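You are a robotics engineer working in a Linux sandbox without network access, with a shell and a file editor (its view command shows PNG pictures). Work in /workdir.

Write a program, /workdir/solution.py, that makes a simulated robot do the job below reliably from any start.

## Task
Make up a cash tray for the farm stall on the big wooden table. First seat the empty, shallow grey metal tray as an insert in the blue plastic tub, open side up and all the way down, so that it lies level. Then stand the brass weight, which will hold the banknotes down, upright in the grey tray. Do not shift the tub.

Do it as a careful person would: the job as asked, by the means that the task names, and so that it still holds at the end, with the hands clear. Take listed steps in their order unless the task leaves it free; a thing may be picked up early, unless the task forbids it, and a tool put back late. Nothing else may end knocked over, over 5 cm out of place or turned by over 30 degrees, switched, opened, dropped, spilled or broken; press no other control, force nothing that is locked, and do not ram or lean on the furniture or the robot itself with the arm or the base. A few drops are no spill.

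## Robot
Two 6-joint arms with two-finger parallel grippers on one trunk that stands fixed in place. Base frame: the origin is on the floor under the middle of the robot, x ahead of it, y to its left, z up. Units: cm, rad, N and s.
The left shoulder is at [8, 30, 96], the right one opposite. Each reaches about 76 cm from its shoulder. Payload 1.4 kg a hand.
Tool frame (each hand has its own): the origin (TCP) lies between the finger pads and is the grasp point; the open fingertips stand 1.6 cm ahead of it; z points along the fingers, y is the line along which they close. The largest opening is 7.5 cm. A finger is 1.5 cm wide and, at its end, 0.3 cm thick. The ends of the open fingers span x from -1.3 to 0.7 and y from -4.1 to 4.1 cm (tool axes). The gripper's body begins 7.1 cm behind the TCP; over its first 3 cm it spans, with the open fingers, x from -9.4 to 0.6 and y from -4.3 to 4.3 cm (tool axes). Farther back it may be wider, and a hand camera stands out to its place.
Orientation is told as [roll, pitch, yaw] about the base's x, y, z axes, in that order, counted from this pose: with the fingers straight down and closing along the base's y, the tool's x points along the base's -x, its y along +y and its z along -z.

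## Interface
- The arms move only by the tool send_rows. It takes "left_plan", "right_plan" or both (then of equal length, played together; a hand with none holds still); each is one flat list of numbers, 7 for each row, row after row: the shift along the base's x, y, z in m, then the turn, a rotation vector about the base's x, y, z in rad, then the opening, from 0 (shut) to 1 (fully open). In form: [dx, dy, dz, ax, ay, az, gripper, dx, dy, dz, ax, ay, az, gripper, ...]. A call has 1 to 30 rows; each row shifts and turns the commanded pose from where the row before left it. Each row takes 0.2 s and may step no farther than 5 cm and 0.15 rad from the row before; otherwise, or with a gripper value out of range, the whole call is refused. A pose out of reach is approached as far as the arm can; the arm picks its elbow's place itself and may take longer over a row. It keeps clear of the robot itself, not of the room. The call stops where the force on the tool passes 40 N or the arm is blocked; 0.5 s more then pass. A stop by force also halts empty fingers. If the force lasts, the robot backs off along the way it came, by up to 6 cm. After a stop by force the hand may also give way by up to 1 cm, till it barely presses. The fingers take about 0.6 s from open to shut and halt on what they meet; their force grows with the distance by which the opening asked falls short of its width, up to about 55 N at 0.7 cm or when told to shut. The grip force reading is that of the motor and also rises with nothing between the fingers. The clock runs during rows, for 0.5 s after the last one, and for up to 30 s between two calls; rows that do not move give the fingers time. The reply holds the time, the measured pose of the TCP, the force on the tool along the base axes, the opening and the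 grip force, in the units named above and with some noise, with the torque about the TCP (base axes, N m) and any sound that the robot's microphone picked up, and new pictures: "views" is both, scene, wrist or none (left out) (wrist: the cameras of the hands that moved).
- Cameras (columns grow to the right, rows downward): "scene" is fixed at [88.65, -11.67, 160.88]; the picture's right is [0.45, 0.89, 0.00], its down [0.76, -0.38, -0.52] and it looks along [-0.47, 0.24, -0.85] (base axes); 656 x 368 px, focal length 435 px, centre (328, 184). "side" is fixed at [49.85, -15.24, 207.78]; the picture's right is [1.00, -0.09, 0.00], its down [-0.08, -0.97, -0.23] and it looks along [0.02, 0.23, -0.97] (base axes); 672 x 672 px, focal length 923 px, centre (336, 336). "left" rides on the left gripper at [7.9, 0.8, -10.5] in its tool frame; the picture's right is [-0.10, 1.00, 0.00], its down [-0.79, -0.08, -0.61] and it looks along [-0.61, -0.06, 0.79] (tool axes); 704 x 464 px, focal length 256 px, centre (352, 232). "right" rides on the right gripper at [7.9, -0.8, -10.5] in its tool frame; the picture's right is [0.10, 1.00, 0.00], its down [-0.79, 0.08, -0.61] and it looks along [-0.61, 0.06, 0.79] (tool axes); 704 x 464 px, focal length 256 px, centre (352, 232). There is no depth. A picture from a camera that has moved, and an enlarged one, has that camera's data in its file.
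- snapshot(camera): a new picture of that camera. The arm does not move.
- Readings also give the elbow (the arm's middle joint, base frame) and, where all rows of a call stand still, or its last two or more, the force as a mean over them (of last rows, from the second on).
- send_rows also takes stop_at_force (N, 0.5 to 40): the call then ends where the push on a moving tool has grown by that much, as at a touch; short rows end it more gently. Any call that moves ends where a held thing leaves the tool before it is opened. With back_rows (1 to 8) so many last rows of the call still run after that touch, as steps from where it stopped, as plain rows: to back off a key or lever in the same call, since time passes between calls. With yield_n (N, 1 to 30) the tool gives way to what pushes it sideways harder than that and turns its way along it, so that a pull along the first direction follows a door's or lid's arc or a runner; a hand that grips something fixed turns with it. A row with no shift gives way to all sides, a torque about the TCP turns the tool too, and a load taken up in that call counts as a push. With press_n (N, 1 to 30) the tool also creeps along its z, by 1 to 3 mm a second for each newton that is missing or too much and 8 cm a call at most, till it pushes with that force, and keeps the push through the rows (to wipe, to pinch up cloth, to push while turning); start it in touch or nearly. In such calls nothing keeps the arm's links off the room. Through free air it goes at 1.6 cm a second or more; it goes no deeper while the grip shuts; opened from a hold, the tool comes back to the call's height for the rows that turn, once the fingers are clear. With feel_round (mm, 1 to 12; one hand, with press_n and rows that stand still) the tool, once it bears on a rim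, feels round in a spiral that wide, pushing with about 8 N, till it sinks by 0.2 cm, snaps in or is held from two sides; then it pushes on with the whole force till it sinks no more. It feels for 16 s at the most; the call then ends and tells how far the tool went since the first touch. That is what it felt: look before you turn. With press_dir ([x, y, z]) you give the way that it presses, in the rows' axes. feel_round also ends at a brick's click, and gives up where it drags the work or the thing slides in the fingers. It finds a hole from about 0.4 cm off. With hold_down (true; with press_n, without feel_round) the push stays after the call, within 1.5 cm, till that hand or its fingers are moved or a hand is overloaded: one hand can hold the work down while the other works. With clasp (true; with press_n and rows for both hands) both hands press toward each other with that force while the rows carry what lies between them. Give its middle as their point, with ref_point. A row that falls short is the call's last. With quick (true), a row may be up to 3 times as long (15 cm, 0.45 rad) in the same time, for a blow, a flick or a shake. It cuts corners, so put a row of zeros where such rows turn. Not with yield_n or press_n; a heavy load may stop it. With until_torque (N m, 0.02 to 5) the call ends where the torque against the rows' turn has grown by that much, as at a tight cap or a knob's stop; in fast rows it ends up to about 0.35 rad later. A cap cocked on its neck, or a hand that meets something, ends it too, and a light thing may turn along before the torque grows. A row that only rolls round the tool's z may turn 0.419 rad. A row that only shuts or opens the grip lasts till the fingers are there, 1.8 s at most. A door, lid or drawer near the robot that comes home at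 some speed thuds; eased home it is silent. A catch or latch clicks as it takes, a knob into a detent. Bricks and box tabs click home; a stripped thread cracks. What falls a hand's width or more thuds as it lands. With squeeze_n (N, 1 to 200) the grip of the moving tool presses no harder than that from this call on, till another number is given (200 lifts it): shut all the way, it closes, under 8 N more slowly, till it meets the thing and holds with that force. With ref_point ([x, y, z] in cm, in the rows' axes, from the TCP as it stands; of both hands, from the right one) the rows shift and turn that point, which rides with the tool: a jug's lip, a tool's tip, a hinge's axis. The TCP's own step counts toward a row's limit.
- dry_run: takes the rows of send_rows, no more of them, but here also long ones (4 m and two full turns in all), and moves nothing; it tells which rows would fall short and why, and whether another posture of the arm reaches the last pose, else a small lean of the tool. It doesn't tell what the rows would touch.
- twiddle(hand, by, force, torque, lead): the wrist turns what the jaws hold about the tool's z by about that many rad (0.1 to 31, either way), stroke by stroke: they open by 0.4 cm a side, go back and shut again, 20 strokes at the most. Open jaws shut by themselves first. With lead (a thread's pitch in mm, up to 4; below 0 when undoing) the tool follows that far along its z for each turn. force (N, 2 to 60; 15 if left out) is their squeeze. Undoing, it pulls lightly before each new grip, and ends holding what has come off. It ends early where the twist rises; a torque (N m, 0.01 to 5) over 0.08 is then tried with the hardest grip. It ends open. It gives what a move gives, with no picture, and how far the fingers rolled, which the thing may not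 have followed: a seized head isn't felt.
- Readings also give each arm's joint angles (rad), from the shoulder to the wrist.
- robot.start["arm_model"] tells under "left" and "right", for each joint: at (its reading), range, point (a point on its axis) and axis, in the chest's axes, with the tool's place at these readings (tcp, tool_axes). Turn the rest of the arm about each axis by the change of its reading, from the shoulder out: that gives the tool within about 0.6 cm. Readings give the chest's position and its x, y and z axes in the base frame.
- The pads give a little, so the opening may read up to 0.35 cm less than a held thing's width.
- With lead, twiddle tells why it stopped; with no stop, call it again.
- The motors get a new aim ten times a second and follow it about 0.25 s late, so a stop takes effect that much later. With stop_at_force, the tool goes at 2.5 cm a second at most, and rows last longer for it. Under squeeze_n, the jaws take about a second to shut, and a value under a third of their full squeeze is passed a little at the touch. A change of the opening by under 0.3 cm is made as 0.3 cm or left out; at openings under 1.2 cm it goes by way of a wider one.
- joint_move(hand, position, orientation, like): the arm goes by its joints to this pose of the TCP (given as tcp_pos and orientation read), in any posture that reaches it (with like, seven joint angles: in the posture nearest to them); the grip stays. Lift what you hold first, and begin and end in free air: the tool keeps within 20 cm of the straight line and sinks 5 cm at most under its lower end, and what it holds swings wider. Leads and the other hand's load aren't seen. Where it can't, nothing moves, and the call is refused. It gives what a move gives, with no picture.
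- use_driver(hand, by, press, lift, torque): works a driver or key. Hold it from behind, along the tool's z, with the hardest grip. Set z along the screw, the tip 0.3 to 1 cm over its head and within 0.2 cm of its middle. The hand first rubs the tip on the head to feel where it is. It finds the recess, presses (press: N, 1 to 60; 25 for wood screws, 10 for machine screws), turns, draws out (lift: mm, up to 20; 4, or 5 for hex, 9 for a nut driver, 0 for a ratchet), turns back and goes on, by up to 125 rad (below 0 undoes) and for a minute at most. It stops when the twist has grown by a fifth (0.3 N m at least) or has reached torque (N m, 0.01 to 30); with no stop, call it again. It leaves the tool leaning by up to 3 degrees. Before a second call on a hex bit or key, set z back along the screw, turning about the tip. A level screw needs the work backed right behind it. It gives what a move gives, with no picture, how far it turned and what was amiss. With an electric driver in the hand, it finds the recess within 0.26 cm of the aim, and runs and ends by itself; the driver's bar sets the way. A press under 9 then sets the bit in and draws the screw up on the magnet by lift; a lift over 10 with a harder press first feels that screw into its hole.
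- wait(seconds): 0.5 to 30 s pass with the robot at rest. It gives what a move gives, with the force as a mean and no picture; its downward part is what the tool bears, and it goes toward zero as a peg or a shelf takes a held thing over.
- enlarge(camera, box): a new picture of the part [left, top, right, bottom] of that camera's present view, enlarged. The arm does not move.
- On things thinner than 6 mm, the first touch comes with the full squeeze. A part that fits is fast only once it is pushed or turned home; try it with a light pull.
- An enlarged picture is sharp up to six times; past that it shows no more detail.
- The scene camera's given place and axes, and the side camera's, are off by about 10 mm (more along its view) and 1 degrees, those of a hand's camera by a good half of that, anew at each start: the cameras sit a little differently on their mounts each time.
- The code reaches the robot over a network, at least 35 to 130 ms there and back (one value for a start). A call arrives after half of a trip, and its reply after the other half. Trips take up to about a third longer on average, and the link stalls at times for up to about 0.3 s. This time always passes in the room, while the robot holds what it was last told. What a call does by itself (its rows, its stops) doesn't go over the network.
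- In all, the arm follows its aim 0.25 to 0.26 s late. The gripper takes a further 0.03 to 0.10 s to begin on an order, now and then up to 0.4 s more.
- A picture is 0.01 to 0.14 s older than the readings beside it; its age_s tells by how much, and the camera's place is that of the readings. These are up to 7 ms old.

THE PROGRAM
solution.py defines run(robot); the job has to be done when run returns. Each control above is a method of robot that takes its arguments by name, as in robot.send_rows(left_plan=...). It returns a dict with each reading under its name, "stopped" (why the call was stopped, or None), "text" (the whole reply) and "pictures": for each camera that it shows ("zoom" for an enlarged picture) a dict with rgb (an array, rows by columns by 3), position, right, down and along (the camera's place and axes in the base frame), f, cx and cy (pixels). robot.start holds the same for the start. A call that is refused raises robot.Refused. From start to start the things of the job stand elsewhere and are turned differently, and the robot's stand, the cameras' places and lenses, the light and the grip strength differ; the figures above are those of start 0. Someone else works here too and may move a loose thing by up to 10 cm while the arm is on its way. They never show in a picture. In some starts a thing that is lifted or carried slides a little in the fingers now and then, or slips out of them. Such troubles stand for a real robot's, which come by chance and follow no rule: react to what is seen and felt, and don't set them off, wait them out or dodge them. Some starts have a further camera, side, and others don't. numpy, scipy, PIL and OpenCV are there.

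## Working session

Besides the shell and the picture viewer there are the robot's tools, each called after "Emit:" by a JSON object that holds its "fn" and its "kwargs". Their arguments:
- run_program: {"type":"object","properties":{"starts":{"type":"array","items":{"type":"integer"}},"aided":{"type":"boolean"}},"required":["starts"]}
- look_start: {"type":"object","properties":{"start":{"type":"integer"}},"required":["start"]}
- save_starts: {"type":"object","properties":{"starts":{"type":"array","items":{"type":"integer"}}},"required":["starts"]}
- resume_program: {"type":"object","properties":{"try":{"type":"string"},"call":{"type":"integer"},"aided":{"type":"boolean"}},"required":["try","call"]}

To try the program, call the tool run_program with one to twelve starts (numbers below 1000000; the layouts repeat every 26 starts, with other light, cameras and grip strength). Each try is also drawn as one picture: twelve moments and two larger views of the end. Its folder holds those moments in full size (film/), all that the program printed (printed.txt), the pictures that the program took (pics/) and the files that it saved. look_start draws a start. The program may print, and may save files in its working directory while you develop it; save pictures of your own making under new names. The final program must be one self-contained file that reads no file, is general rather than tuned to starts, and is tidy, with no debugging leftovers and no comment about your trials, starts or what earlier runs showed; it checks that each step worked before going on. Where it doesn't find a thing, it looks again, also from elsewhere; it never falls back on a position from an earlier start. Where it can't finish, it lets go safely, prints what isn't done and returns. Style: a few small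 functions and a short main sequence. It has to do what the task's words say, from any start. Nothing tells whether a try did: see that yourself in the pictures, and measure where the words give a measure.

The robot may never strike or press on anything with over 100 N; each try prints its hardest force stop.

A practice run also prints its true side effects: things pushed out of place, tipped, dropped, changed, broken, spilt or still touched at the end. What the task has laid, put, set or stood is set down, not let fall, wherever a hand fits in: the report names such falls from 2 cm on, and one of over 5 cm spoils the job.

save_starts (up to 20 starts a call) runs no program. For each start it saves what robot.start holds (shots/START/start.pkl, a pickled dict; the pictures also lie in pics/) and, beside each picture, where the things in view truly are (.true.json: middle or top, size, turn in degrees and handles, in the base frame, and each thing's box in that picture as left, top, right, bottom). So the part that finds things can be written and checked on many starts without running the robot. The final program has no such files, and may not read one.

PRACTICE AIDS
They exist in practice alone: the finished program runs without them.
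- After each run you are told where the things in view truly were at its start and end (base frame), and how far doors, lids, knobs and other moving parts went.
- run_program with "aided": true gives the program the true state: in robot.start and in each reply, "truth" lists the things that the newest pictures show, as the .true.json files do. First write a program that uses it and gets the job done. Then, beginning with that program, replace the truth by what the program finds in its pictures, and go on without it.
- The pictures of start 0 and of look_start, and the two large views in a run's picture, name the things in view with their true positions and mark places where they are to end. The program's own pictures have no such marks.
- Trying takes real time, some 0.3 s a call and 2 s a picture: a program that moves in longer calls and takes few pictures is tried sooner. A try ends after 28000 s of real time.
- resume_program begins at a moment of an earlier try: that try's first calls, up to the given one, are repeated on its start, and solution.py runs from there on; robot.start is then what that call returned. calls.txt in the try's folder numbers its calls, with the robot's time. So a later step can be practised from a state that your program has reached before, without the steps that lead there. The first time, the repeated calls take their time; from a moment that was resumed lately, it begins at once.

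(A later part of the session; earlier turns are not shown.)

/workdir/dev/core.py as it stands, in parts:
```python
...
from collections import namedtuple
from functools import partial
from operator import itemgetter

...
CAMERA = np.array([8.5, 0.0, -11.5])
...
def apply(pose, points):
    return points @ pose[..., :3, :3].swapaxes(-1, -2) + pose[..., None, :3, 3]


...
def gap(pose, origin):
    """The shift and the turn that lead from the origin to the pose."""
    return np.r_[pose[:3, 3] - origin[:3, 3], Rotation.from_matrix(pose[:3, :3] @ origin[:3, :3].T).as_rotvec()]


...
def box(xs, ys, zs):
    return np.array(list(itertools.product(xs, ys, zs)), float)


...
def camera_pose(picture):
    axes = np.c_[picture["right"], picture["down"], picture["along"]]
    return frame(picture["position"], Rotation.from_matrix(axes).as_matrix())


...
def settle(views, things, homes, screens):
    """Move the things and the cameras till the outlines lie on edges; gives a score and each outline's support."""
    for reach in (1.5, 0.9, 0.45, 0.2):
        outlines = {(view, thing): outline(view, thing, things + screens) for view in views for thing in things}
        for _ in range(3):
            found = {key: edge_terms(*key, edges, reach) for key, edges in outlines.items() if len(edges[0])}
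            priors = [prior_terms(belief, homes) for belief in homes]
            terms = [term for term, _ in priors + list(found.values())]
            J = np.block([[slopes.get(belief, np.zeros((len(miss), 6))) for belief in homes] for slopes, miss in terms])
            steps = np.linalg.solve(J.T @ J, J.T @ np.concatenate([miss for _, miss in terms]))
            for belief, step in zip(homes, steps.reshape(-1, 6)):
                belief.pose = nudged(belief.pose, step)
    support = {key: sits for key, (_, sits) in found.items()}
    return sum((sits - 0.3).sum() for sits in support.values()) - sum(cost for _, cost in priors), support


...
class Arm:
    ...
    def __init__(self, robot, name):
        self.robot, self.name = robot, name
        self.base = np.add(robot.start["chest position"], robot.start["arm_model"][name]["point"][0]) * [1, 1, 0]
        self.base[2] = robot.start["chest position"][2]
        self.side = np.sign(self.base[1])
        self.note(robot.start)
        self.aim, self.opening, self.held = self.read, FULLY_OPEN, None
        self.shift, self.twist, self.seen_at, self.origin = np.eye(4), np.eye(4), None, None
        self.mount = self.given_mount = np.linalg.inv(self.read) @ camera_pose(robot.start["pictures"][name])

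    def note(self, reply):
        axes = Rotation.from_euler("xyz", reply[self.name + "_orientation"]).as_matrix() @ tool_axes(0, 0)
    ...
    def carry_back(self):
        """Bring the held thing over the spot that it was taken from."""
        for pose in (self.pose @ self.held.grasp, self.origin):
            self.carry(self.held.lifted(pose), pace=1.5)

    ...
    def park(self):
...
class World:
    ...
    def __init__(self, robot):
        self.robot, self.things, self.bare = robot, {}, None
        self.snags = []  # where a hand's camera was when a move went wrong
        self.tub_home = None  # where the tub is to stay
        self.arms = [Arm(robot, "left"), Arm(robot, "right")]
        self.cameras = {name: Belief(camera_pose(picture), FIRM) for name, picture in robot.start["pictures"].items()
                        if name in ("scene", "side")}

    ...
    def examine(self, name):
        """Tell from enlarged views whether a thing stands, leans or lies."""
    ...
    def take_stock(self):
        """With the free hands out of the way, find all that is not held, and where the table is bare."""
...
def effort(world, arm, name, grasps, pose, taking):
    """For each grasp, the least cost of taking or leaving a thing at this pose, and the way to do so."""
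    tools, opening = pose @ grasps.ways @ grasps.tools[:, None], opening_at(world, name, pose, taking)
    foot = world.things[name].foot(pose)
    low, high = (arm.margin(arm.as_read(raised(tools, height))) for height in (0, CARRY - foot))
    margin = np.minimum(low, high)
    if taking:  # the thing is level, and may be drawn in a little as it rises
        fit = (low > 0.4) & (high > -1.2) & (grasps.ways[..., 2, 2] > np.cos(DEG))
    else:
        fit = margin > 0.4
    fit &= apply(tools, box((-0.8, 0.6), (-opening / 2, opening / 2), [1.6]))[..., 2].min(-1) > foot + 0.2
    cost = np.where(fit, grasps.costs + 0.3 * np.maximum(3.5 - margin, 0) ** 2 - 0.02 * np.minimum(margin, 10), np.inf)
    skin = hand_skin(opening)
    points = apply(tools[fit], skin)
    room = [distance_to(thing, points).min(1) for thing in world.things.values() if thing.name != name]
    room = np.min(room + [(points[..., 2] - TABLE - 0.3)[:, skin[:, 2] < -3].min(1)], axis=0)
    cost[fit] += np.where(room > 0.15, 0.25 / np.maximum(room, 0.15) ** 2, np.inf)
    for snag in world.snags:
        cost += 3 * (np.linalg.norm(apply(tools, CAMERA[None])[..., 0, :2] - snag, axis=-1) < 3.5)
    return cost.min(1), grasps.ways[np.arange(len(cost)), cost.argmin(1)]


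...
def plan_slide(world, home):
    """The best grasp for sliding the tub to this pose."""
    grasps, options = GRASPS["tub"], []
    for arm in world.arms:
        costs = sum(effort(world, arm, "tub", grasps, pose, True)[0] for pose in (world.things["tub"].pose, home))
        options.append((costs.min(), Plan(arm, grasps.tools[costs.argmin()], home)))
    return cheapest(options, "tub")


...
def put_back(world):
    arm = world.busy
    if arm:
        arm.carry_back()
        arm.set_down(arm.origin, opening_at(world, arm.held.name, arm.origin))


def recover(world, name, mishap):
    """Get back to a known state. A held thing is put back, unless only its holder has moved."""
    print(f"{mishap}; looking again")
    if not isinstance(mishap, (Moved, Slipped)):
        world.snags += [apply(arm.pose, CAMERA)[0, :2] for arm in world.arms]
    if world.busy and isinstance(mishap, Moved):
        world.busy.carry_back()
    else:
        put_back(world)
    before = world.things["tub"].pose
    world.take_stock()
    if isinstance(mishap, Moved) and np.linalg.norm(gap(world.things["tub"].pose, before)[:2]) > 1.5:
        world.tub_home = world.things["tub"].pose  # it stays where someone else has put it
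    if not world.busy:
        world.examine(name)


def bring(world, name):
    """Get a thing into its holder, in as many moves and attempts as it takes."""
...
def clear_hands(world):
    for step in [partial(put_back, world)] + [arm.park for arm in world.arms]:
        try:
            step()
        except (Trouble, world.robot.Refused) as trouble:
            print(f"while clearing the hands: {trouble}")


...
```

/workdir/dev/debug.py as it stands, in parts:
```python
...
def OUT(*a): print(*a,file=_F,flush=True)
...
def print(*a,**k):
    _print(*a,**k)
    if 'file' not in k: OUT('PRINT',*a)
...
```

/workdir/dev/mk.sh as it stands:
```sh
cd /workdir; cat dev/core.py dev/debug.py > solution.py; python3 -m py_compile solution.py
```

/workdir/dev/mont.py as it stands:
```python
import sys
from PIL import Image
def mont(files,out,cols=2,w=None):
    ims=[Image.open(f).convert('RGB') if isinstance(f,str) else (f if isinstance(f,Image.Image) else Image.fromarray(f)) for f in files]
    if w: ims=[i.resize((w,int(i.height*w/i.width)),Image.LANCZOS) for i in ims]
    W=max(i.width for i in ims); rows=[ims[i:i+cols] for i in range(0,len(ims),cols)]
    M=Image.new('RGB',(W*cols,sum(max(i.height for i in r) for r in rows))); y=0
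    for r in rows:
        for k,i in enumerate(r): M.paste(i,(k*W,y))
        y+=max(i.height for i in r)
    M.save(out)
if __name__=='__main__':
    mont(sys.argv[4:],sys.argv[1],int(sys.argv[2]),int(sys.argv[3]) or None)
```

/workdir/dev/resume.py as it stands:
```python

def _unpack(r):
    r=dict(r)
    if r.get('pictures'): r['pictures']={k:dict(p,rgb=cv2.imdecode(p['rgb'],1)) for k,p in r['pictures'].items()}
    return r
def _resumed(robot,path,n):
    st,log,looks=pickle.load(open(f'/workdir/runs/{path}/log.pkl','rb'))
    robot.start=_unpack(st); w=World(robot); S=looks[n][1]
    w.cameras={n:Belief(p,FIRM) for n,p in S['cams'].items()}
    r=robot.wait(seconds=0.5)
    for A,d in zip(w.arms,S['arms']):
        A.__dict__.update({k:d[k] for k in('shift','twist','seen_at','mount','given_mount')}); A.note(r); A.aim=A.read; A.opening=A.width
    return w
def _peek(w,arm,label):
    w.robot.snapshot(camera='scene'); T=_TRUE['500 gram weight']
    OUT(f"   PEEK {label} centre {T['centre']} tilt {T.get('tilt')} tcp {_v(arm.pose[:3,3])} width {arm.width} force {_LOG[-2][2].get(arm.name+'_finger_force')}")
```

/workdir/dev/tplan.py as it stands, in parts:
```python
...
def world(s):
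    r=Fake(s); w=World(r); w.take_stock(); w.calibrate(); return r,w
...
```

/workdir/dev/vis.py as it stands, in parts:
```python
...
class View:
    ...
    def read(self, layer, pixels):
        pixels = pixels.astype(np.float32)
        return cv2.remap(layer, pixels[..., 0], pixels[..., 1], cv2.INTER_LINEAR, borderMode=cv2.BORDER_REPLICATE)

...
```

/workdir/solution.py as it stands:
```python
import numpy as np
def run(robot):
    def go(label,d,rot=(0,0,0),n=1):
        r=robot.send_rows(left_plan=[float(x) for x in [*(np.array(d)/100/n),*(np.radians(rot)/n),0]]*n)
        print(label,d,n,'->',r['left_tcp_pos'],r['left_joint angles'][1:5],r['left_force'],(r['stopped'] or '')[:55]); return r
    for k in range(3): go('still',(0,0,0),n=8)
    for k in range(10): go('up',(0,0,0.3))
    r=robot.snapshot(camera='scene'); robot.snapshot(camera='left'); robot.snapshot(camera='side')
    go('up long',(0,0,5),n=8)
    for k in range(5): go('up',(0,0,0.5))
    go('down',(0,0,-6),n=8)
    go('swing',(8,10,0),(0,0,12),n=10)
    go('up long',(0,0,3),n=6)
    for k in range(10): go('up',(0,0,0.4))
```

```bash
cd /workdir; for d in runs/01[1-9]*; do grep -H "PLAN weight" $d/out.txt; done | sed 's/out.txt//' | python3 -c "
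import sys,re
for l in sys.stdin:
    rs=[float(x) for x in re.findall(r'r=([\d.]+)',l)]
    if max(rs)>59: print(l.strip()[5:190])
"
```

```text
011_start26/:PLAN weight call 107 right tcp [0.0 0.0 2.4] r=63.4 yaw,lean,tilt=[7 50 0] m=4.9 -> rest [-18.6 -4.2 -0.4] tip 0 cpu 1.1
011_start26/:PLAN weight call 143 right tcp [0.0 0.0 2.4] r=63.5 yaw,lean,tilt=[6 50 0] m=2.9 -> rest [-18.3 -4.4 -0.4] tip 0 cpu 0.6 r=55.1 yaw,lean,tilt=[-5 50 -0] m=12.6
011_start26/:PLAN weight call 152 left tcp [0.0 0.0 2.4] r=66.8 yaw,lean,tilt=[-4 50 0] m=2.6 -> rest [0.0 -0.0 0.3] tip 0 cpu 0.1
011_start26/:PLAN weight call 194 right tcp [0.0 0.0 2.4] r=61.8 yaw,lean,tilt=[2 45 0] m=4.4 -> rest [-18.8 -4.1 -0.4] tip 0 cpu 1.0
011_start26/:PLAN weight call 231 right tcp [-0.1 -0.1 2.1] r=61.8 yaw,lean,tilt=[2 44 1] m=2.6 -> rest [-18.9 -4.1 -0.4] tip 0 cpu 0.6 r=55.0 yaw,lean,tilt=[7 45 0] m=11.0
011_start27/:PLAN weight call 138 left tcp [0.0 0.0 2.4] r=59.4 yaw,lean,tilt=[-4 40 -0] m=5.3 -> rest [0.0 0.0 0.3] tip 0 cpu 0.2
011_start27/:PLAN weight call 177 left tcp [0.0 0.0 2.4] r=61.0 yaw,lean,tilt=[-3 45 0] m=5.5 -> rest [0.0 -0.0 0.3] tip 0 cpu 0.2
011_start27/:PLAN weight call 215 left tcp [-0.1 -0.0 2.0] r=61.2 yaw,lean,tilt=[-3 45 0] m=3.5 -> rest [0.0 0.0 0.3] tip 0 cpu 0.1 r=55.7 yaw,lean,tilt=[-10 45 0] m=10.6
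011_start28/:PLAN weight call 139 right tcp [-0.1 -0.1 2.3] r=43.0 yaw,lean,tilt=[56 45 1] m=13.1 -> rest [0.0 0.0 0.3] tip 0 cpu 0.1 r=61.2 yaw,lean,tilt=[-5 45 0] m=4.9
011_start29/:PLAN weight call 194 right tcp [-0.2 -0.2 2.2] r=50.4 yaw,lean,tilt=[45 45 0] m=10.2 -> rest [0.0 1.2 0.3] tip 0 cpu 0.1 r=61.9 yaw,lean,tilt=[-2 45 0] m=4.7
011_start30/:PLAN weight call 386 left tcp [0.3 -0.1 2.4] r=59.2 yaw,lean,tilt=[10 40 0] m=2.5 -> rest [0.0 0.0 0.3] tip 0 cpu 0.1 r=56.3 yaw,lean,tilt=[21 40 0] m=6.6
011_start32/:PLAN weight call 84 left tcp [0.0 0.0 2.4] r=61.3 yaw,lean,tilt=[1 45 -0] m=5.5 -> rest [-0.0 0.0 0.3] tip 0 cpu 0.1
011_start32/:PLAN weight call 120 left tcp [-0.0 0.1 2.1] r=61.3 yaw,lean,tilt=[1 45 -0] m=3.5 -> rest [-0.0 0.0 0.3] tip 0 cpu 0.1 r=58.9 yaw,lean,tilt=[17 45 -0] m=7.4
011_start33/:PLAN weight call 137 right tcp [-0.0 -0.0 2.2] r=51.9 yaw,lean,tilt=[36 44 0] m=11.1 -> rest [0.0 0.0 0.4] tip 0 cpu 0.1 r=61.8 yaw,lean,tilt=[6 45 0] m=5.9
011_start34/:PLAN weight call 102 left tcp [0.0 0.0 2.4] r=61.3 yaw,lean,tilt=[-1 45 -0] m=6.4 -> rest [0.0 0.0 0.3] tip 0 cpu 0.1
011_start34/:PLAN weight call 141 left tcp [0.1 0.0 2.4] r=61.4 yaw,lean,tilt=[-1 45 0] m=4.3 -> rest [0.0 0.0 0.3] tip 0 cpu 0.1 r=56.0 yaw,lean,tilt=[15 45 0] m=10.9
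011_start36/:PLAN weight call 135 left tcp [0.0 0.0 2.4] r=61.2 yaw,lean,tilt=[-21 40 0] m=5.4 -> rest [0.0 0.0 0.3] tip 0 cpu 0.1
011_start36/:PLAN weight call 174 left tcp [0.0 0.0 2.4] r=59.4 yaw,lean,tilt=[18 40 -0] m=6.0 -> rest [0.0 0.0 0.3] tip 0 cpu 0.1
011_start36/:PLAN weight call 196 left tcp [0.0 0.0 2.4] r=59.4 yaw,lean,tilt=[18 40 0] m=6.0 -> rest [0.0 0.0 0.3] tip 0 cpu 0.2
011_start36/:PLAN weight call 251 left tcp [0.0 0.0 2.4] r=59.4 yaw,lean,tilt=[18 40 0] m=6.0 -> rest [0.0 -0.0 0.3] tip 0 cpu 0.2
011_start36/:PLAN weight call 272 left tcp [0.0 0.0 2.4] r=59.4 yaw,lean,tilt=[18 40 0] m=6.0 -> rest [-0.0 0.0 0.3] tip 0 cpu 0.1
012_start36/:PLAN weight call 92 right tcp [0.2 -0.0 2.4] r=55.3 yaw,lean,tilt=[-6 50 0] m=10.5 -> rest [-3.0 0.0 0.3] tip 0 cpu 0.1 r=62.3 yaw,lean,tilt=[-12 50 0] m=5.2
013_start34/:PLAN weight call 89 left tcp [0.0 0.0 3.0] r=61.2 yaw,lean,tilt=[-1 55 -0] m=3.9 -> rest [0.0 0.0 0.3] tip 0 cpu 0.1
013_start34/:PLAN weight call 127 left tcp [-0.0 0.2 2.9] r=61.2 yaw,lean,tilt=[-1 55 -0] m=2.0 -> rest [0.0 0.0 0.3] tip 0 cpu 0.1 r=55.7 yaw,lean,tilt=[16 55 -0] m=8.2
013_start52/:PLAN weight call 178 right tcp [0.0 0.0 5.4] r=62.5 yaw,lean,tilt=[7 65 0] m=1.2 -> rest [-17.8 -4.0 -0.4] tip 0 cpu 0.7
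013_start52/:PLAN weight call 215 right tcp [-0.2 -0.1 5.4] r=61.1 yaw,lean,tilt=[6 65 -0] m=0.8 -> rest [-17.7 -4.0 -0.4] tip 0 cpu 0.6 r=54.8 yaw,lean,tilt=[6 65 -0] m=8.4
013_start53/:PLAN weight call 88 left tcp [0.0 0.0 2.4] r=59.6 yaw,lean,tilt=[-4 40 -0] m=6.1 -> rest [-0.0 0.0 0.3] tip 0 cpu 0.3
013_start53/:PLAN weight call 115 left tcp [-0.2 0.2 2.1] r=59.1 yaw,lean,tilt=[-4 39 0] m=3.8 -> rest [0.0 0.0 0.3] tip 0 cpu 0.1 r=55.8 yaw,lean,tilt=[-10 39 -0] m=9.1
013_start54/:PLAN weight call 192 right tcp [-0.1 -0.0 2.9] r=42.4 yaw,lean,tilt=[-17 55 0] m=17.1 -> rest [0.0 1.2 0.3] tip 0 cpu 0.1 r=59.6 yaw,lean,tilt=[-7 54 0] m=3.2
013_start55/:PLAN weight call 212 right tcp [-0.1 -0.0 2.6] r=48.2 yaw,lean,tilt=[-3 50 0] m=16.7 -> rest [0.0 0.0 0.3] tip 0 cpu 0.1 r=61.3 yaw,lean,tilt=[8 50 0] m=5.6
014_start27/:PLAN weight call 147 left tcp [0.0 0.0 2.4] r=59.3 yaw,lean,tilt=[-4 40 -0] m=5.4 -> rest [0.0 0.0 0.3] tip 0 cpu 0.3
014_start27/:PLAN weight call 182 left tcp [-0.0 -0.0 2.3] r=59.5 yaw,lean,tilt=[-4 40 -0] m=3.0 -> rest [0.0 0.0 0.3] tip 0 cpu 0.1 r=55.5 yaw,lean,tilt=[-8 40 -1] m=8.9
014_start32/:PLAN weight call 145 left tcp [0.0 0.0 2.4] r=61.2 yaw,lean,tilt=[0 45 -0] m=5.5 -> rest [0.0 0.0 0.3] tip 0 cpu 0.2
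014_start32/:PLAN weight call 183 left tcp [0.1 -0.1 2.3] r=61.7 yaw,lean,tilt=[1 45 0] m=3.2 -> rest [0.0 0.0 0.3] tip 0 cpu 0.1 r=59.4 yaw,lean,tilt=[18 45 0] m=6.9
014_start35/:PLAN weight call 129 right tcp [-0.1 -0.0 2.5] r=50.9 yaw,lean,tilt=[-7 39 -0] m=11.4 -> rest [0.0 0.0 0.3] tip 0 cpu 0.2 r=59.5 yaw,lean,tilt=[13 40 -0] m=5.2
014_start36/:PLAN weight call 179 right tcp [0.0 0.0 2.4] r=52.4 yaw,lean,tilt=[36 50 0] m=10.5 -> rest [-1.5 0.0 0.3] tip 0 cpu 0.1 r=62.7 yaw,lean,tilt=[-12 50 -0] m=5.5
014_start36/:PLAN weight call 483 right tcp [0.0 0.0 3.0] r=59.8 yaw,lean,tilt=[55 55 0] m=3.0 -> rest [-1.5 0.0 0.3] tip 0 cpu 2.1
014_start36/:PLAN weight call 511 right tcp [0.0 0.0 3.0] r=59.8 yaw,lean,tilt=[43 55 -0] m=5.4 -> rest [-1.5 0.0 0.3] tip 0 cpu 2.2
014_start36/:PLAN weight call 539 right tcp [0.0 0.0 3.0] r=59.8 yaw,lean,tilt=[43 55 0] m=5.2 -> rest [-1.5 0.0 0.3] tip 0 cpu 2.5
015_start56/:PLAN weight call 192 right tcp [0.0 0.2 2.3] r=55.0 yaw,lean,tilt=[0 45 0] m=8.3 -> rest [-14.3 10.4 -0.4] tip 0 cpu 0.4 r=59.1 yaw,lean,tilt=[12 45 0] m=6.2
015_start56/:PLAN weight call 220 left tcp [0.0 0.0 2.4] r=64.5 yaw,lean,tilt=[10 50 0] m=4.1 -> rest [0.0 0.0 0.3] tip 0 cpu 0.1
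015_start56/:PLAN weight call 259 left tcp [0.1 -0.0 2.4] r=64.6 yaw,lean,tilt=[10 51 -0] m=2.5 -> rest [0.0 0.0 0.3] tip 0 cpu 0.1 r=62.1 yaw,lean,tilt=[18 50 -0] m=5.9
015_start58/:PLAN weight call 129 left tcp [0.0 0.0 2.4] r=62.1 yaw,lean,tilt=[0 45 0] m=6.2 -> rest [-0.0 -0.0 0.3] tip 0 cpu 0.2
015_start58/:PLAN weight call 167 left tcp [-0.2 -0.1 2.5] r=62.1 yaw,lean,tilt=[1 44 -0] m=4.3 -> rest [-0.0 -0.0 0.3] tip 0 cpu 0.1 r=59.6 yaw,lean,tilt=[17 45 0] m=8.2
015_start59/:PLAN weight call 146 right tcp [-0.2 0.0 2.0] r=51.5 yaw,lean,tilt=[-23 39 -0] m=10.7 -> rest [0.0 0.0 0.3] tip 0 cpu 0.1 r=61.2 yaw,lean,tilt=[-6 40 -0] m=4.3
015_start59/:PLAN weight call 206 right tcp [0.0 -0.0 2.3] r=52.1 yaw,lean,tilt=[-11 45 0] m=13.4 -> rest [0.0 -0.0 0.3] tip 0 cpu 0.1 r=61.4 yaw,lean,tilt=[18 45 0] m=5.7
015_start60/:PLAN weight call 142 left tcp [0.0 0.0 2.4] r=61.8 yaw,lean,tilt=[-1 45 -0] m=6.3 -> rest [-0.0 0.0 0.3] tip 0 cpu 0.2
015_start60/:PLAN weight call 177 left tcp [-0.1 0.2 2.2] r=61.6 yaw,lean,tilt=[-2 45 -0] m=4.0 -> rest [-0.0 0.0 0.3] tip 0 cpu 0.1 r=56.2 yaw,lean,tilt=[15 45 -0] m=10.7
015_start62/:PLAN weight call 243 right tcp [-0.0 0.1 2.3] r=51.1 yaw,lean,tilt=[35 51 1] m=10.7 -> rest [-1.5 0.0 0.3] tip 0 cpu 0.1 r=61.7 yaw,lean,tilt=[-9 50 0] m=5.7
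015_start78/:PLAN weight call 161 right tcp [0.0 0.0 2.4] r=62.4 yaw,lean,tilt=[7 50 -0] m=5.3 -> rest [-20.6 -5.7 -0.4] tip 0 cpu 1.7
015_start78/:PLAN weight call 202 right tcp [-0.2 -0.2 1.9] r=62.0 yaw,lean,tilt=[7 49 0] m=3.2 -> rest [-20.4 -5.5 -0.4] tip 0 cpu 0.9 r=53.4 yaw,lean,tilt=[-2 50 0] m=13.4
015_start78/:PLAN weight call 233 left tcp [0.0 0.0 2.4] r=60.1 yaw,lean,tilt=[1 40 0] m=5.5 -> rest [0.0 0.0 0.3] tip 0 cpu 0.2
015_start78/:PLAN weight call 271 left tcp [0.1 -0.0 2.4] r=60.3 yaw,lean,tilt=[1 40 0] m=2.9 -> rest [0.0 0.0 0.3] tip 0 cpu 0.1 r=57.7 yaw,lean,tilt=[-13 40 -0] m=7.1
015_start79/:PLAN weight call 93 left tcp [0.0 0.0 2.4] r=60.3 yaw,lean,tilt=[-3 45 -0] m=6.7 -> rest [-0.0 0.0 0.3] tip 0 cpu 0.3
015_start79/:PLAN weight call 129 left tcp [-0.0 0.0 2.4] r=60.2 yaw,lean,tilt=[-4 45 -0] m=4.9 -> rest [0.0 0.0 0.4] tip 0 cpu 0.1 r=56.5 yaw,lean,tilt=[-11 45 -0] m=10.3
015_start80/:PLAN weight call 217 right tcp [0.0 -0.0 2.6] r=42.5 yaw,lean,tilt=[-16 45 -0] m=19.5 -> rest [0.0 0.0 0.3] tip 0 cpu 0.1 r=60.8 yaw,lean,tilt=[-5 45 0] m=5.0
017_start61/:PLAN weight call 110 right tcp [-0.0 0.2 2.4] r=44.3 yaw,lean,tilt=[11 40 -0] m=17.9 -> rest [-0.0 0.0 0.3] tip 0 cpu 0.1 r=59.9 yaw,lean,tilt=[13 40 -0] m=5.7
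018_start62/:PLAN weight call 134 right tcp [-0.1 -0.1 2.3] r=50.9 yaw,lean,tilt=[36 50 -0] m=10.9 -> rest [-1.5 -0.0 0.3] tip 0 cpu 0.1 r=61.5 yaw,lean,tilt=[-12 50 -0] m=5.6
019_start27/:PLAN weight call 137 left tcp [0.0 0.0 2.4] r=59.3 yaw,lean,tilt=[-4 40 -0] m=5.6 -> rest [0.0 0.0 0.3] tip 0 cpu 0.3
019_start32/:PLAN weight call 145 left tcp [0.0 0.0 2.4] r=61.2 yaw,lean,tilt=[1 45 0] m=5.5 -> rest [0.0 0.0 0.3] tip 0 cpu 0.2
019_start32/:PLAN weight call 181 left tcp [-0.0 0.1 2.3] r=61.4 yaw,lean,tilt=[1 45 -0] m=3.5 -> rest [0.0 0.0 0.3] tip 0 cpu 0.1 r=58.4 yaw,lean,tilt=[16 45 0] m=7.9
019_start32/:PLAN weight call 198 left tcp [0.0 0.0 2.4] r=59.6 yaw,lean,tilt=[2 40 0] m=5.3 -> rest [0.0 0.0 0.3] tip 0 cpu 0.2
019_start32/:PLAN weight call 254 left tcp [0.0 0.0 2.4] r=59.4 yaw,lean,tilt=[26 45 0] m=6.0 -> rest [0.0 -0.0 0.3] tip 0 cpu 0.2
019_start33/:PLAN weight call 181 right tcp [-0.0 -0.0 2.1] r=52.0 yaw,lean,tilt=[24 40 0] m=10.6 -> rest [0.0 0.0 0.3] tip 0 cpu 0.1 r=61.3 yaw,lean,tilt=[6 40 -0] m=4.6
019_start33/:PLAN weight call 234 right tcp [-0.1 -0.0 2.2] r=54.1 yaw,lean,tilt=[-8 45 0] m=11.4 -> rest [0.0 0.0 0.3] tip 0 cpu 0.1 r=61.3 yaw,lean,tilt=[6 45 0] m=6.4
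019_start35/:PLAN weight call 264 right tcp [-0.1 -0.0 2.4] r=54.2 yaw,lean,tilt=[-10 44 0] m=10.5 -> rest [0.0 0.0 0.3] tip 0 cpu 0.1 r=59.9 yaw,lean,tilt=[-38 45 -0] m=4.8
019_start36/:PLAN weight call 337 left tcp [0.0 0.0 2.4] r=62.2 yaw,lean,tilt=[-10 45 0] m=5.8 -> rest [0.0 -0.0 0.3] tip 0 cpu 0.2
019_start36/:PLAN weight call 392 left tcp [0.0 0.0 2.4] r=62.7 yaw,lean,tilt=[2 45 0] m=5.0 -> rest [0.0 0.0 0.3] tip 0 cpu 0.2
019_start36/:PLAN weight call 452 left tcp [0.0 0.0 2.4] r=63.1 yaw,lean,tilt=[-22 50 0] m=5.9 -> rest [-0.0 -0.0 0.3] tip 0 cpu 0.2
```

```bash
cd /workdir/dev; cat > /tmp/q.py <<'E'
import pickle,glob,numpy as np,sys
st,log,looks=pickle.load(open('../runs/019_start36/log.pkl','rb'))
for i,(k,kw,r) in enumerate(log):
    if k=='send_rows' and 'left_plan' in kw and 336<i<520: print(i,r['left_joint angles'],r['left_elbow'],r['left_tcp_pos'],'BLOCK' if r['stopped'] else '')
E
python3 /tmp/q.py | awk 'NR<45 || /BLOCK/ || NR%4==0'
```

```text
337 [0.784, 0.752, 0.0, 1.173, 0.36, 1.538, -0.136] [20.2, 15.82, 115.27] [48.8, -12.62, 93.3] 
338 [0.881, 0.86, 0.0, 1.025, 0.368, 1.529, -0.134] [20.0, 12.99, 113.22] [46.04, -18.78, 92.86] 
339 [0.887, 0.881, 0.0, 1.028, 0.353, 1.527, -0.134] [20.1, 12.72, 112.8] [45.82, -19.08, 91.67] 
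340 [0.89, 0.881, 0.0, 1.045, 0.33, 1.529, -0.136] [20.11, 12.6, 112.81] [45.73, -19.21, 91.21] 
344 [0.901, 0.887, 0.0, 1.119, 0.251, 1.517, -0.108] [20.01, 12.4, 112.71] [44.89, -19.66, 89.25] 
348 [0.899, 0.925, 0.0, 1.197, 0.12, 1.515, -0.101] [20.41, 11.88, 111.9] [44.97, -19.73, 85.77] 
349 [0.901, 0.944, 0.0, 1.199, 0.115, 1.513, -0.096] [20.5, 11.7, 111.5] [44.71, -19.78, 84.7] 
350 [0.895, 0.942, 0.0, 1.201, 0.115, 1.501, -0.098] [20.62, 11.79, 111.5] [44.8, -19.68, 84.74] 
354 [0.895, 0.942, 0.0, 1.199, 0.112, 1.501, -0.098] [20.62, 11.79, 111.5] [44.87, -19.69, 84.8] 
355 [0.892, 0.941, 0.0, 1.199, 0.117, 1.501, -0.103] [20.71, 11.81, 111.49] [45.01, -19.44, 84.75] 
356 [0.892, 0.941, 0.0, 1.19, 0.122, 1.501, -0.103] [20.71, 11.81, 111.49] [45.12, -19.57, 85.01] 
357 [0.892, 0.942, 0.0, 1.19, 0.119, 1.503, -0.106] [20.71, 11.81, 111.49] [45.17, -19.61, 85.08] 
358 [0.892, 0.939, 0.0, 1.19, 0.12, 1.501, -0.106] [20.69, 11.9, 111.6] [45.2, -19.57, 85.16] 
359 [0.892, 0.939, 0.0, 1.182, 0.145, 1.501, -0.106] [20.59, 11.9, 111.59] [45.04, -19.45, 85.21] 
360 [0.892, 0.937, 0.0, 1.164, 0.192, 1.503, -0.106] [20.59, 11.9, 111.59] [44.74, -19.12, 85.25] 
361 [0.892, 0.937, 0.0, 1.164, 0.19, 1.504, -0.106] [20.59, 11.9, 111.59] [44.82, -19.11, 85.23] 
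362 [0.894, 0.937, 0.0, 1.183, 0.141, 1.506, -0.108] [20.59, 11.9, 111.59] [45.06, -19.48, 85.29] 
363 [0.89, 0.935, 0.0, 1.183, 0.143, 1.504, -0.108] [20.61, 11.89, 111.7] [45.2, -19.36, 85.4] 
364 [0.89, 0.934, 0.0, 1.14, 0.274, 1.503, -0.105] [20.61, 11.89, 111.7] [44.2, -18.33, 85.12] BLOCK
365 [0.888, 0.916, 0.0, 0.918, 0.553, 1.501, -0.106] [20.49, 12.2, 112.11] [44.2, -18.11, 90.95] 
366 [0.892, 0.901, 0.0, 0.883, 0.583, 1.506, -0.106] [20.19, 12.41, 112.4] [44.23, -18.3, 92.9] 
367 [0.89, 0.892, 0.0, 0.897, 0.565, 1.506, -0.106] [20.19, 12.51, 112.6] [44.31, -18.36, 93.09] 
368 [0.892, 0.869, 0.0, 1.009, 0.382, 1.508, -0.106] [19.9, 12.8, 113.0] [45.21, -19.48, 92.74] 
369 [0.892, 0.862, 0.0, 1.021, 0.367, 1.504, -0.106] [19.78, 12.8, 113.2] [45.12, -19.56, 92.9] 
370 [0.892, 0.881, 0.0, 1.033, 0.421, 1.499, -0.103] [20.01, 12.59, 112.81] [44.25, -18.53, 90.43] BLOCK
371 [0.89, 0.874, 0.0, 0.953, 0.515, 1.499, -0.103] [20.01, 12.69, 112.91] [44.21, -18.37, 92.63] 
372 [0.892, 0.881, 0.0, 0.925, 0.536, 1.499, -0.103] [20.0, 12.61, 112.79] [44.23, -18.53, 93.09] 
373 [0.892, 0.888, 0.0, 1.002, 0.387, 1.504, -0.108] [20.09, 12.5, 112.68] [45.12, -19.49, 91.79] 
374 [0.892, 0.887, 0.0, 1.0, 0.38, 1.503, -0.108] [20.09, 12.5, 112.68] [45.25, -19.61, 92.01] 
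375 [0.892, 0.871, 0.0, 1.0, 0.382, 1.503, -0.11] [19.89, 12.69, 112.99] [45.24, -19.64, 92.93] 
376 [0.894, 0.878, 0.0, 1.225, 0.124, 1.506, -0.108] [19.99, 12.61, 112.9] [44.87, -19.36, 87.47] 
377 [0.894, 0.916, 0.0, 1.222, 0.094, 1.503, -0.105] [20.39, 12.09, 112.1] [45.02, -19.58, 85.79] 
378 [0.894, 0.939, 0.0, 1.178, 0.115, 1.497, -0.105] [20.6, 11.81, 111.61] [45.28, -20.05, 85.73] 
379 [0.895, 0.941, 0.0, 1.176, 0.113, 1.497, -0.105] [20.6, 11.81, 111.61] [45.25, -20.11, 85.76] 
380 [0.895, 0.941, 0.0, 1.176, 0.061, 1.497, -0.105] [20.6, 11.81, 111.61] [45.85, -20.86, 86.63] 
381 [0.895, 0.92, 0.0, 1.162, 0.133, 1.497, -0.105] [20.4, 12.09, 112.0] [45.39, -20.32, 87.34] 
382 [0.894, 0.911, 0.0, 1.162, 0.136, 1.494, -0.103] [20.3, 12.21, 112.2] [45.44, -20.28, 87.81] 
383 [0.894, 0.86, 0.0, 1.03, 0.333, 1.494, -0.105] [19.81, 12.8, 113.18] [45.16, -20.05, 93.15] 
384 [0.894, 0.853, 0.0, 1.023, 0.34, 1.494, -0.105] [19.7, 12.9, 113.4] [45.23, -20.07, 93.78] 
385 [-0.525, -0.417, 0.0, 1.972, 1.07, 1.593, -0.052] [-1.52, 25.59, 120.1] [26.22, 42.41, 103.44] 
386 [-0.609, -0.483, 0.0, 1.977, 1.162, 1.606, -0.035] [-2.38, 24.1, 119.4] [22.8, 42.63, 103.96] 
387 [-0.693, -0.461, 0.0, 1.972, 1.154, 1.581, -0.091] [-1.5, 23.8, 119.7] [22.16, 44.14, 103.7] 
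392 [0.824, 0.766, 0.0, 1.107, 0.396, 1.677, 0.044] [19.81, 15.08, 115.01] [48.66, -13.66, 94.8] 
393 [0.927, 0.881, 0.0, 0.941, 0.415, 1.688, 0.049] [19.42, 12.1, 112.82] [45.67, -19.84, 94.23] 
400 [0.937, 0.916, 0.0, 1.068, 0.276, 1.695, 0.072] [19.6, 11.52, 112.12] [45.03, -20.09, 89.1] 
407 [0.932, 0.967, 0.0, 1.152, 0.143, 1.681, 0.066] [20.11, 10.91, 111.0] [45.07, -20.01, 84.72] 
414 [0.93, 0.963, 0.0, 1.138, 0.197, 1.689, 0.065] [20.2, 10.99, 111.11] [44.94, -19.37, 84.66] 
418 [0.93, 0.962, 0.0, 1.143, 0.161, 1.689, 0.065] [20.11, 10.99, 111.12] [45.23, -19.78, 85.09] 
420 [0.932, 0.948, 0.0, 1.091, 0.302, 1.686, 0.068] [19.99, 11.2, 111.4] [44.4, -18.92, 85.93] BLOCK
422 [0.93, 0.929, 0.0, 0.874, 0.555, 1.684, 0.065] [19.8, 11.41, 111.79] [44.43, -18.89, 91.93] 
424 [0.93, 0.915, 0.0, 0.981, 0.456, 1.684, 0.07] [19.69, 11.61, 112.11] [44.28, -18.77, 90.03] BLOCK
426 [0.93, 0.916, 0.0, 0.874, 0.572, 1.682, 0.068] [19.69, 11.61, 112.11] [44.25, -18.67, 92.46] 
430 [0.932, 0.911, 0.0, 0.988, 0.436, 1.684, 0.066] [19.6, 11.6, 112.19] [44.41, -18.96, 90.19] BLOCK
434 [0.93, 0.913, 0.0, 0.967, 0.4, 1.691, 0.065] [19.71, 11.61, 112.1] [45.27, -19.81, 91.52] 
438 [0.93, 0.963, 0.0, 1.145, 0.147, 1.689, 0.066] [20.19, 10.98, 111.11] [45.36, -19.93, 85.15] 
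442 [0.932, 0.932, 0.0, 1.152, 0.129, 1.688, 0.065] [19.8, 11.39, 111.7] [45.52, -20.38, 87.06] 
446 [-0.642, -0.485, 0.0, 1.967, 1.166, 1.569, -0.042] [-2.3, 23.8, 119.31] [22.78, 42.76, 104.28] 
454 [0.843, 0.871, 0.0, 1.052, 0.264, 1.278, -0.227] [20.81, 13.39, 112.99] [45.68, -20.42, 93.02] 
464 [0.852, 0.937, 0.0, 1.25, -0.012, 1.293, -0.237] [21.31, 12.5, 111.6] [45.36, -20.32, 85.4] 
471 [0.852, 0.948, 0.0, 1.244, -0.012, 1.295, -0.241] [21.42, 12.4, 111.4] [45.4, -20.4, 85.04] 
475 [0.853, 0.941, 0.0, 1.227, 0.047, 1.299, -0.243] [21.41, 12.4, 111.51] [45.09, -19.99, 85.07] 
478 [0.85, 0.939, 0.0, 1.241, 0.031, 1.3, -0.243] [21.41, 12.5, 111.6] [45.16, -19.83, 84.88] BLOCK
479 [0.85, 0.902, 0.0, 1.101, 0.332, 1.306, -0.244] [21.0, 12.92, 112.4] [44.21, -18.51, 88.01] 
483 [0.853, 0.871, 0.0, 1.115, 0.29, 1.3, -0.237] [20.59, 13.3, 113.0] [44.39, -19.19, 89.96] BLOCK
487 [0.855, 0.866, 0.0, 1.086, 0.258, 1.3, -0.239] [20.5, 13.32, 113.11] [45.14, -20.21, 92.03] 
488 [0.853, 0.883, 0.0, 1.107, 0.291, 1.309, -0.237] [20.69, 13.09, 112.8] [44.54, -19.18, 89.56] BLOCK
491 [0.853, 0.873, 0.0, 0.988, 0.433, 1.309, -0.239] [20.58, 13.21, 112.99] [44.53, -19.2, 92.8] 
492 [0.853, 0.888, 0.0, 1.112, 0.295, 1.314, -0.237] [20.8, 13.1, 112.71] [44.47, -19.01, 89.0] BLOCK
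495 [0.855, 0.876, 0.0, 0.983, 0.447, 1.321, -0.239] [20.6, 13.21, 112.92] [44.56, -19.01, 92.58] 
496 [0.853, 0.885, 0.0, 1.1, 0.302, 1.314, -0.237] [20.72, 13.11, 112.71] [44.56, -19.12, 89.55] BLOCK
499 [0.853, 0.874, 0.0, 0.991, 0.438, 1.316, -0.239] [20.61, 13.21, 112.9] [44.49, -18.98, 92.45] 
501 [0.852, 0.876, 0.0, 1.098, 0.298, 1.302, -0.236] [20.7, 13.2, 112.89] [44.56, -19.3, 90.14] BLOCK
503 [0.85, 0.869, 0.0, 1.0, 0.417, 1.302, -0.236] [20.62, 13.3, 113.1] [44.59, -19.2, 92.84] 
505 [0.852, 0.895, 0.0, 1.11, 0.304, 1.309, -0.239] [20.9, 13.0, 112.52] [44.35, -18.87, 88.51] BLOCK
507 [0.852, 0.881, 0.0, 0.951, 0.485, 1.309, -0.239] [20.69, 13.12, 112.81] [44.39, -18.9, 92.94] 
508 [0.852, 0.902, 0.0, 0.984, 0.517, 1.314, -0.237] [20.99, 12.91, 112.31] [43.53, -17.77, 89.92] BLOCK
511 [0.852, 0.913, 0.0, 0.836, 0.661, 1.316, -0.239] [21.09, 12.8, 112.11] [43.6, -17.81, 93.12] 
513 [0.852, 0.881, 0.0, 1.11, 0.297, 1.3, -0.239] [20.7, 13.19, 112.8] [44.44, -19.07, 89.49] BLOCK
515 [0.85, 0.873, 0.0, 0.993, 0.438, 1.302, -0.241] [20.7, 13.3, 113.01] [44.45, -18.95, 92.48] 
517 [0.852, 0.888, 0.0, 1.107, 0.295, 1.307, -0.241] [20.79, 13.09, 112.61] [44.55, -19.09, 89.17] BLOCK
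519 [0.853, 0.871, 0.0, 1.065, 0.325, 1.306, -0.243] [20.59, 13.3, 113.0] [44.8, -19.48, 91.44] 
```

```bash
cd /workdir/dev; cat > /tmp/q2.py <<'E'
import pickle,glob,numpy as np,sys
pts=[]
for p in sorted(glob.glob('../runs/01*')):
    try: st,log,looks=pickle.load(open(p+'/log.pkl','rb'))
    except Exception: continue
    for i,(k,kw,r) in enumerate(log):
        if k=='send_rows':
            a='left' if 'left_plan' in kw else 'right'; q=r[a+'_joint angles']
            pts.append((q[0]*(-1 if a=='left' else 1),q[1],a,p[8:],i))
import collections
b=collections.defaultdict(list)
for x in pts: b[round(x[0]/0.05)].append(x)
for k in sorted(b):
    if k>8: print(k*0.05,len(b[k]),min(b[k],key=lambda x:x[1]))
E
timeout 550 python3 /tmp/q2.py
```

```text
0.45 119 (0.459, 0.283, 'right', '012_start36', 5)
0.5 199 (0.525, -0.417, 'left', '019_start36', 385)
0.55 96 (0.564, -0.466, 'left', '019_start36', 522)
0.6000000000000001 40 (0.606, -0.501, 'left', '019_start36', 523)
0.65 191 (0.642, -0.485, 'left', '019_start36', 446)
0.7000000000000001 108 (0.691, -0.466, 'left', '019_start36', 524)
0.75 230 (0.728, -0.457, 'left', '019_start36', 447)
0.8 83 (0.801, -0.393, 'left', '011_start36', 22)
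0.8500000000000001 12 (0.873, -0.361, 'left', '015_start63', 22)
```

```bash
cd /workdir/dev; sed -i "s/q\[0\]\*(-1 if a=='left' else 1)/q[0]/; s/if k>8: print.*/if k>9: print(round(k*0.05,2),len(b[k]),min(b[k],key=lambda x:x[1]),len({x[3] for x in b[k]}))/" /tmp/q2.py; timeout 550 python3 /tmp/q2.py
```

```text
0.5 361 (0.494, 0.466, 'right', '013_start52', 215) 28
0.55 465 (0.553, 0.681, 'left', '013_start54', 126) 27
0.6 262 (0.623, 0.525, 'left', '018_start62', 193) 13
0.65 383 (0.637, 0.579, 'left', '018_start62', 96) 16
0.7 70 (0.693, 0.691, 'left', '019_start36', 452) 7
0.75 31 (0.773, 0.819, 'left', '015_start79', 125) 3
0.8 178 (0.812, 0.707, 'left', '013_start34', 89) 9
0.85 187 (0.838, 0.764, 'left', '012_start36', 44) 7
0.9 38 (0.894, 0.853, 'left', '019_start36', 384) 1
0.95 43 (0.929, 0.871, 'left', '019_start36', 444) 1
```

```bash
cd /workdir; cp dev/core.py dev/core_019.py; python3 - <<'E'
p='dev/core.py'; s=open(p).read()
def rep(a,b):
    global s
    assert s.count(a)==1,(s.count(a),a); s=s.replace(a,b)
rep("from functools import partial\n","")
rep("""    fit &= apply(tools, box((-0.8, 0.6), (-opening / 2, opening / 2), [1.6]))[..., 2].min(-1) > foot + 0.2
""","""    tips = apply(tools, box((-0.8, 0.6), (-opening / 2, opening / 2), [1.6]))[..., 2].min(-1)
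    fit &= tips > foot + (0.2 if taking else -0.3)
""")
rep("""    for snag in world.snags:
        cost += 3 * (np.linalg.norm(apply(tools, CAMERA[None])[..., 0, :2] - snag, axis=-1) < 3.5)
""","""    for snag, point in itertools.product(arm.snags, (CAMERA[None], np.zeros((1, 3)))):
        cost += 2 * (np.linalg.norm((apply(tools, point) - apply(snag, point))[..., 0, :2], axis=-1) < 3.5)
""")
rep("""        self.snags = []  # where a hand's camera was when a move went wrong
""","")
rep("""        self.mount = self.given_mount = np.linalg.inv(self.read) @ camera_pose(robot.start["pictures"][name])
""","""        self.mount = self.given_mount = np.linalg.inv(self.read) @ camera_pose(robot.start["pictures"][name])
        self.snags = []  # where the hand was when a move went wrong
""")
rep("""        world.snags += [apply(arm.pose, CAMERA)[0, :2] for arm in world.arms]
""","""        for arm in world.arms:
            arm.snags.append(arm.pose)
""")
rep("""    if arm:
        arm.carry_back()
        arm.set_down""","""    if arm:
        if np.linalg.norm(gap(arm.pose @ arm.held.grasp, arm.origin)[:2]) > 2.5:
            arm.carry_back()
        arm.set_down""")
rep("""    for step in [partial(put_back, world)] + [arm.park for arm in world.arms]:
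        try:
            step()
""","""    for _ in range(3):
        try:
            put_back(world)
            for arm in world.arms:
                arm.park()
            return
""")
open(p,'w').write(s)
E
grep -n "snags" dev/*.py | grep -v "core_0"; cat dev/tplan.py; cat dev/data.py | head -40; sed -n 270,279p runs/019_start36/out.txt | cut -c1-170; grep -n "LOOK 3[56]" runs/019_start36/out.txt | cut -c1-60
```

```text
dev/core.py:443:        self.snags = []  # where the hand was when a move went wrong
dev/core.py:870:    for snag, point in itertools.product(arm.snags, (CAMERA[None], np.zeros((1, 3)))):
dev/core.py:1025:            arm.snags.append(arm.pose)
from data import *
def desc(w,name,plan):
    t=w.things[name]; tool=t.pose@plan.take; p=plan.arm.polar(tool)
    return f"{plan.arm.name} r={p[1]:.1f} yaw={np.degrees(p[3]):.0f} lean={np.degrees(p[4]):.0f} m={plan.arm.margin(tool):.1f}"
def room(w,name,tool):
    t=w.things[name]
    return min(distance_to(o,apply(tool,hand_skin(opening_at(w,name,t.pose)))).min() for o in w.things.values() if o is not t)
def sim(w,name):
    out=[]
    for hop in range(4):
        t0=time.time()
        try: plan=plan_move(w,name)
        except Trouble as e: out.append('FAIL'); break
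        t=w.things[name]; arm=plan.arm; d=desc(w,name,plan); r0=room(w,name,t.pose@plan.take)
        t.grasp=np.linalg.inv(plan.take); arm.held=t; t1=time.time()
        try: p2=plan_move(w,name)
        except Trouble as e: out.append('FAIL2'); arm.held=None; break
        arm.held=None
        t.pose=w.things[GOES_IN[name]].pose@p2.rest; d2=desc(w,name,plan)
        r1=room(w,name,t.pose@plan.take)
        t.pose=frame(t.pose[:3,3],turn(np.arctan2(t.pose[1,0],t.pose[0,0])*UP)); w.level(name)
        out.append(f"{d} room={r0:.1f} -> {d2} room={r1:.1f} at {t.pose[:2,3].round()} tcp {plan.take[:3,3].round(1)} ({t1-t0:.1f}s,{time.time()-t1:.1f}s)")
        if w.in_place(name): break
    else: out.append('FAIL3')
    return out
core.Arm.park=lambda s:None
def world(s):
    r=Fake(s); w=World(r); w.take_stock(); w.calibrate(); return r,w
if __name__=='__main__':
  for s in range(13):
    r,w=world(s)
    print(s,{n:(gap(t.pose,r.truth[n])[:2].round(1).tolist()) for n,t in w.things.items()})
    for name in('tray','weight'):
        for l in sim(w,name): print('   ',name,l)
import sys,pickle,glob,json,time; sys.path.insert(0,'dev')
import core
from core import *
from mont import mont
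NAMES={'tray':('nut catch tray',1.0,90),'weight':('500 gram weight',2.95,0),'tub':('blue tray',0.4,0)}
def truth(lst):
    T={t['name']:t for t in lst}; out={}
    for n,(k,h,dy) in NAMES.items():
        if k in T:
            t=T[k]; c=np.array(t.get('centre',t.get('top')))
            out[n]=frame(c-h*UP,turn(UP*DEG*(t['yaw']+dy)))
    return out
class Fake:
    def __init__(s,n):
        s.start=pickle.load(open(f'shots/{n}/start.pkl','rb'))
        s.truth=truth(sum([json.load(open(f))['things'] for f in glob.glob(f'shots/{n}/pics/*.true.json')],[]))
    def snapshot(s,camera): return {'pictures':{camera:s.start['pictures'][camera]}}
    def enlarge(s,camera,box):
        p=dict(s.start['pictures'][camera]); l,t,r,b=box; k=2
        p['rgb']=cv2.resize(p['rgb'][t:b,l:r],None,fx=k,fy=k,interpolation=cv2.INTER_CUBIC); p['f']*=k; p['cx']=(p['cx']-l)*k; p['cy']=(p['cy']-t)*k
        return {'pictures':{'zoom':p}}
SHOTS=sorted(int(x.split('/')[1]) for x in glob.glob('shots/*'))
def yawerr(A,B): return (np.degrees(np.arctan2(A[1,0],A[0,0])-np.arctan2(B[1,0],B[0,0]))+90)%180-90
PRINT the weight slipped out of the fingers; looking again
   grip 2.0 -> 2.0 drift [0.00 0.02 0.01][0.0 0.0 0.0] at z=93.17
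   move right z=94.7 calls 2 err [0.06 0.08 0.12][0.1 0.1 0.0] lead [0.13 -0.07 0.77][0.2 -1.0 0.0] m 12.8
   move right z=100.7 calls 1 err [0.11 -0.12 -0.02][-0.0 -0.2 -0.1] lead [0.02 0.05 0.79][0.2 -0.8 0.1] m 9.8
   move right z=100.0 calls 2 err [-0.18 0.15 0.22][-0.0 -0.0 0.1] lead [-0.06 -0.04 -0.42][0.6 0.4 0.2] m 8.6
FIND call 335 tub [57.93 7.35 80.00] yaw 21.4 tilt 0.0 | err [0.43 -0.15 0.00] yaw 1.4 T tilt None
FIND call 335 tray [59.01 7.72 80.40] yaw 22.0 tilt 0.0 | err [0.51 0.02 0.00] yaw 0.0 T tilt 0
FIND call 335 weight [46.35 -17.15 80.00] yaw 0.1 tilt 0.0 | err [0.55 -0.05 -0.05] yaw 69.1 T tilt 0
EXAMINE call 337 weight [46.49 -17.16 80.00] yaw 0.8 tilt 0.0 | err [0.69 -0.06 -0.05] yaw 69.8 T tilt 0 axis [0.00 0.00 1.00] cpu 1.1
PLAN weight call 337 left tcp [0.0 0.0 2.4] r=62.2 yaw,lean,tilt=[-10 45 0] m=5.8 -> rest [0.0 -0.0 0.3] tip 0 cpu 0.2
264: LOOK 35 call 326 t=363.1 cpu 2.2 right tub:0.85/0.89/0.
282: LOOK 36 call 344 t=399.6 cpu 1.3 left tub:0.81/0.69/0.0
```

```bash
cd /workdir; sed -n 330,340p runs/019_start36/calls.txt | cut -c1-160; cat > dev/exp2.py <<'E'

def _run(robot):
    w=_resumed(robot,'019_start36',35)
    w.take_stock(); w.examine('weight'); w.tub_home=w.things['tub'].pose
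    try:
        bring(w,'weight')
    except Trouble as e: OUT('TROUBLE',e)
    clear_hands(w)
E
cat dev/core.py dev/debug.py dev/resume.py dev/exp2.py > solution.py; python3 -m py_compile solution.py
```

```text
330 381.6 s send_rows
331 383.4 s send_rows
332 387.2 s send_rows
333 388.0 s send_rows
334 388.1 s snapshot
335 388.2 s snapshot
336 389.1 s enlarge
337 389.2 s enlarge
338 397.1 s send_rows
339 398.1 s send_rows
340 398.9 s send_rows
```

Emit:
{"fn": "resume_program", "kwargs": {"try": "019_start36", "call": 335, "aided": true}}

```text
start 36: the program ran to its end; ended at 512 s after 119 calls; force stops 0; side effects: none; picture: runs/021_start36/film.png
truly, at the start (base frame, cm): nut catch tray middle [58.5, 30.0, 81.0], turned 142.0 degrees; blue tray top [57.9, 6.8, 80.4], turned 24.0 degrees; 500 gram weight middle [53.0, -8.4, 83.0], turned -8.0 degrees; plastic tub middle [57.9, 6.8, 82.7], turned 24.0 degrees
truly, at the end (base frame, cm): nut catch tray middle [58.5, 7.7, 81.4], turned 112.0 degrees; blue tray top [57.5, 7.5, 80.4], turned 20.0 degrees; 500 gram weight middle [55.7, 6.5, 83.8], turned -48.0 degrees
stopped in row 4 (left hand): the arm was blocked; the commanded pose is now the measured one; looking again
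```

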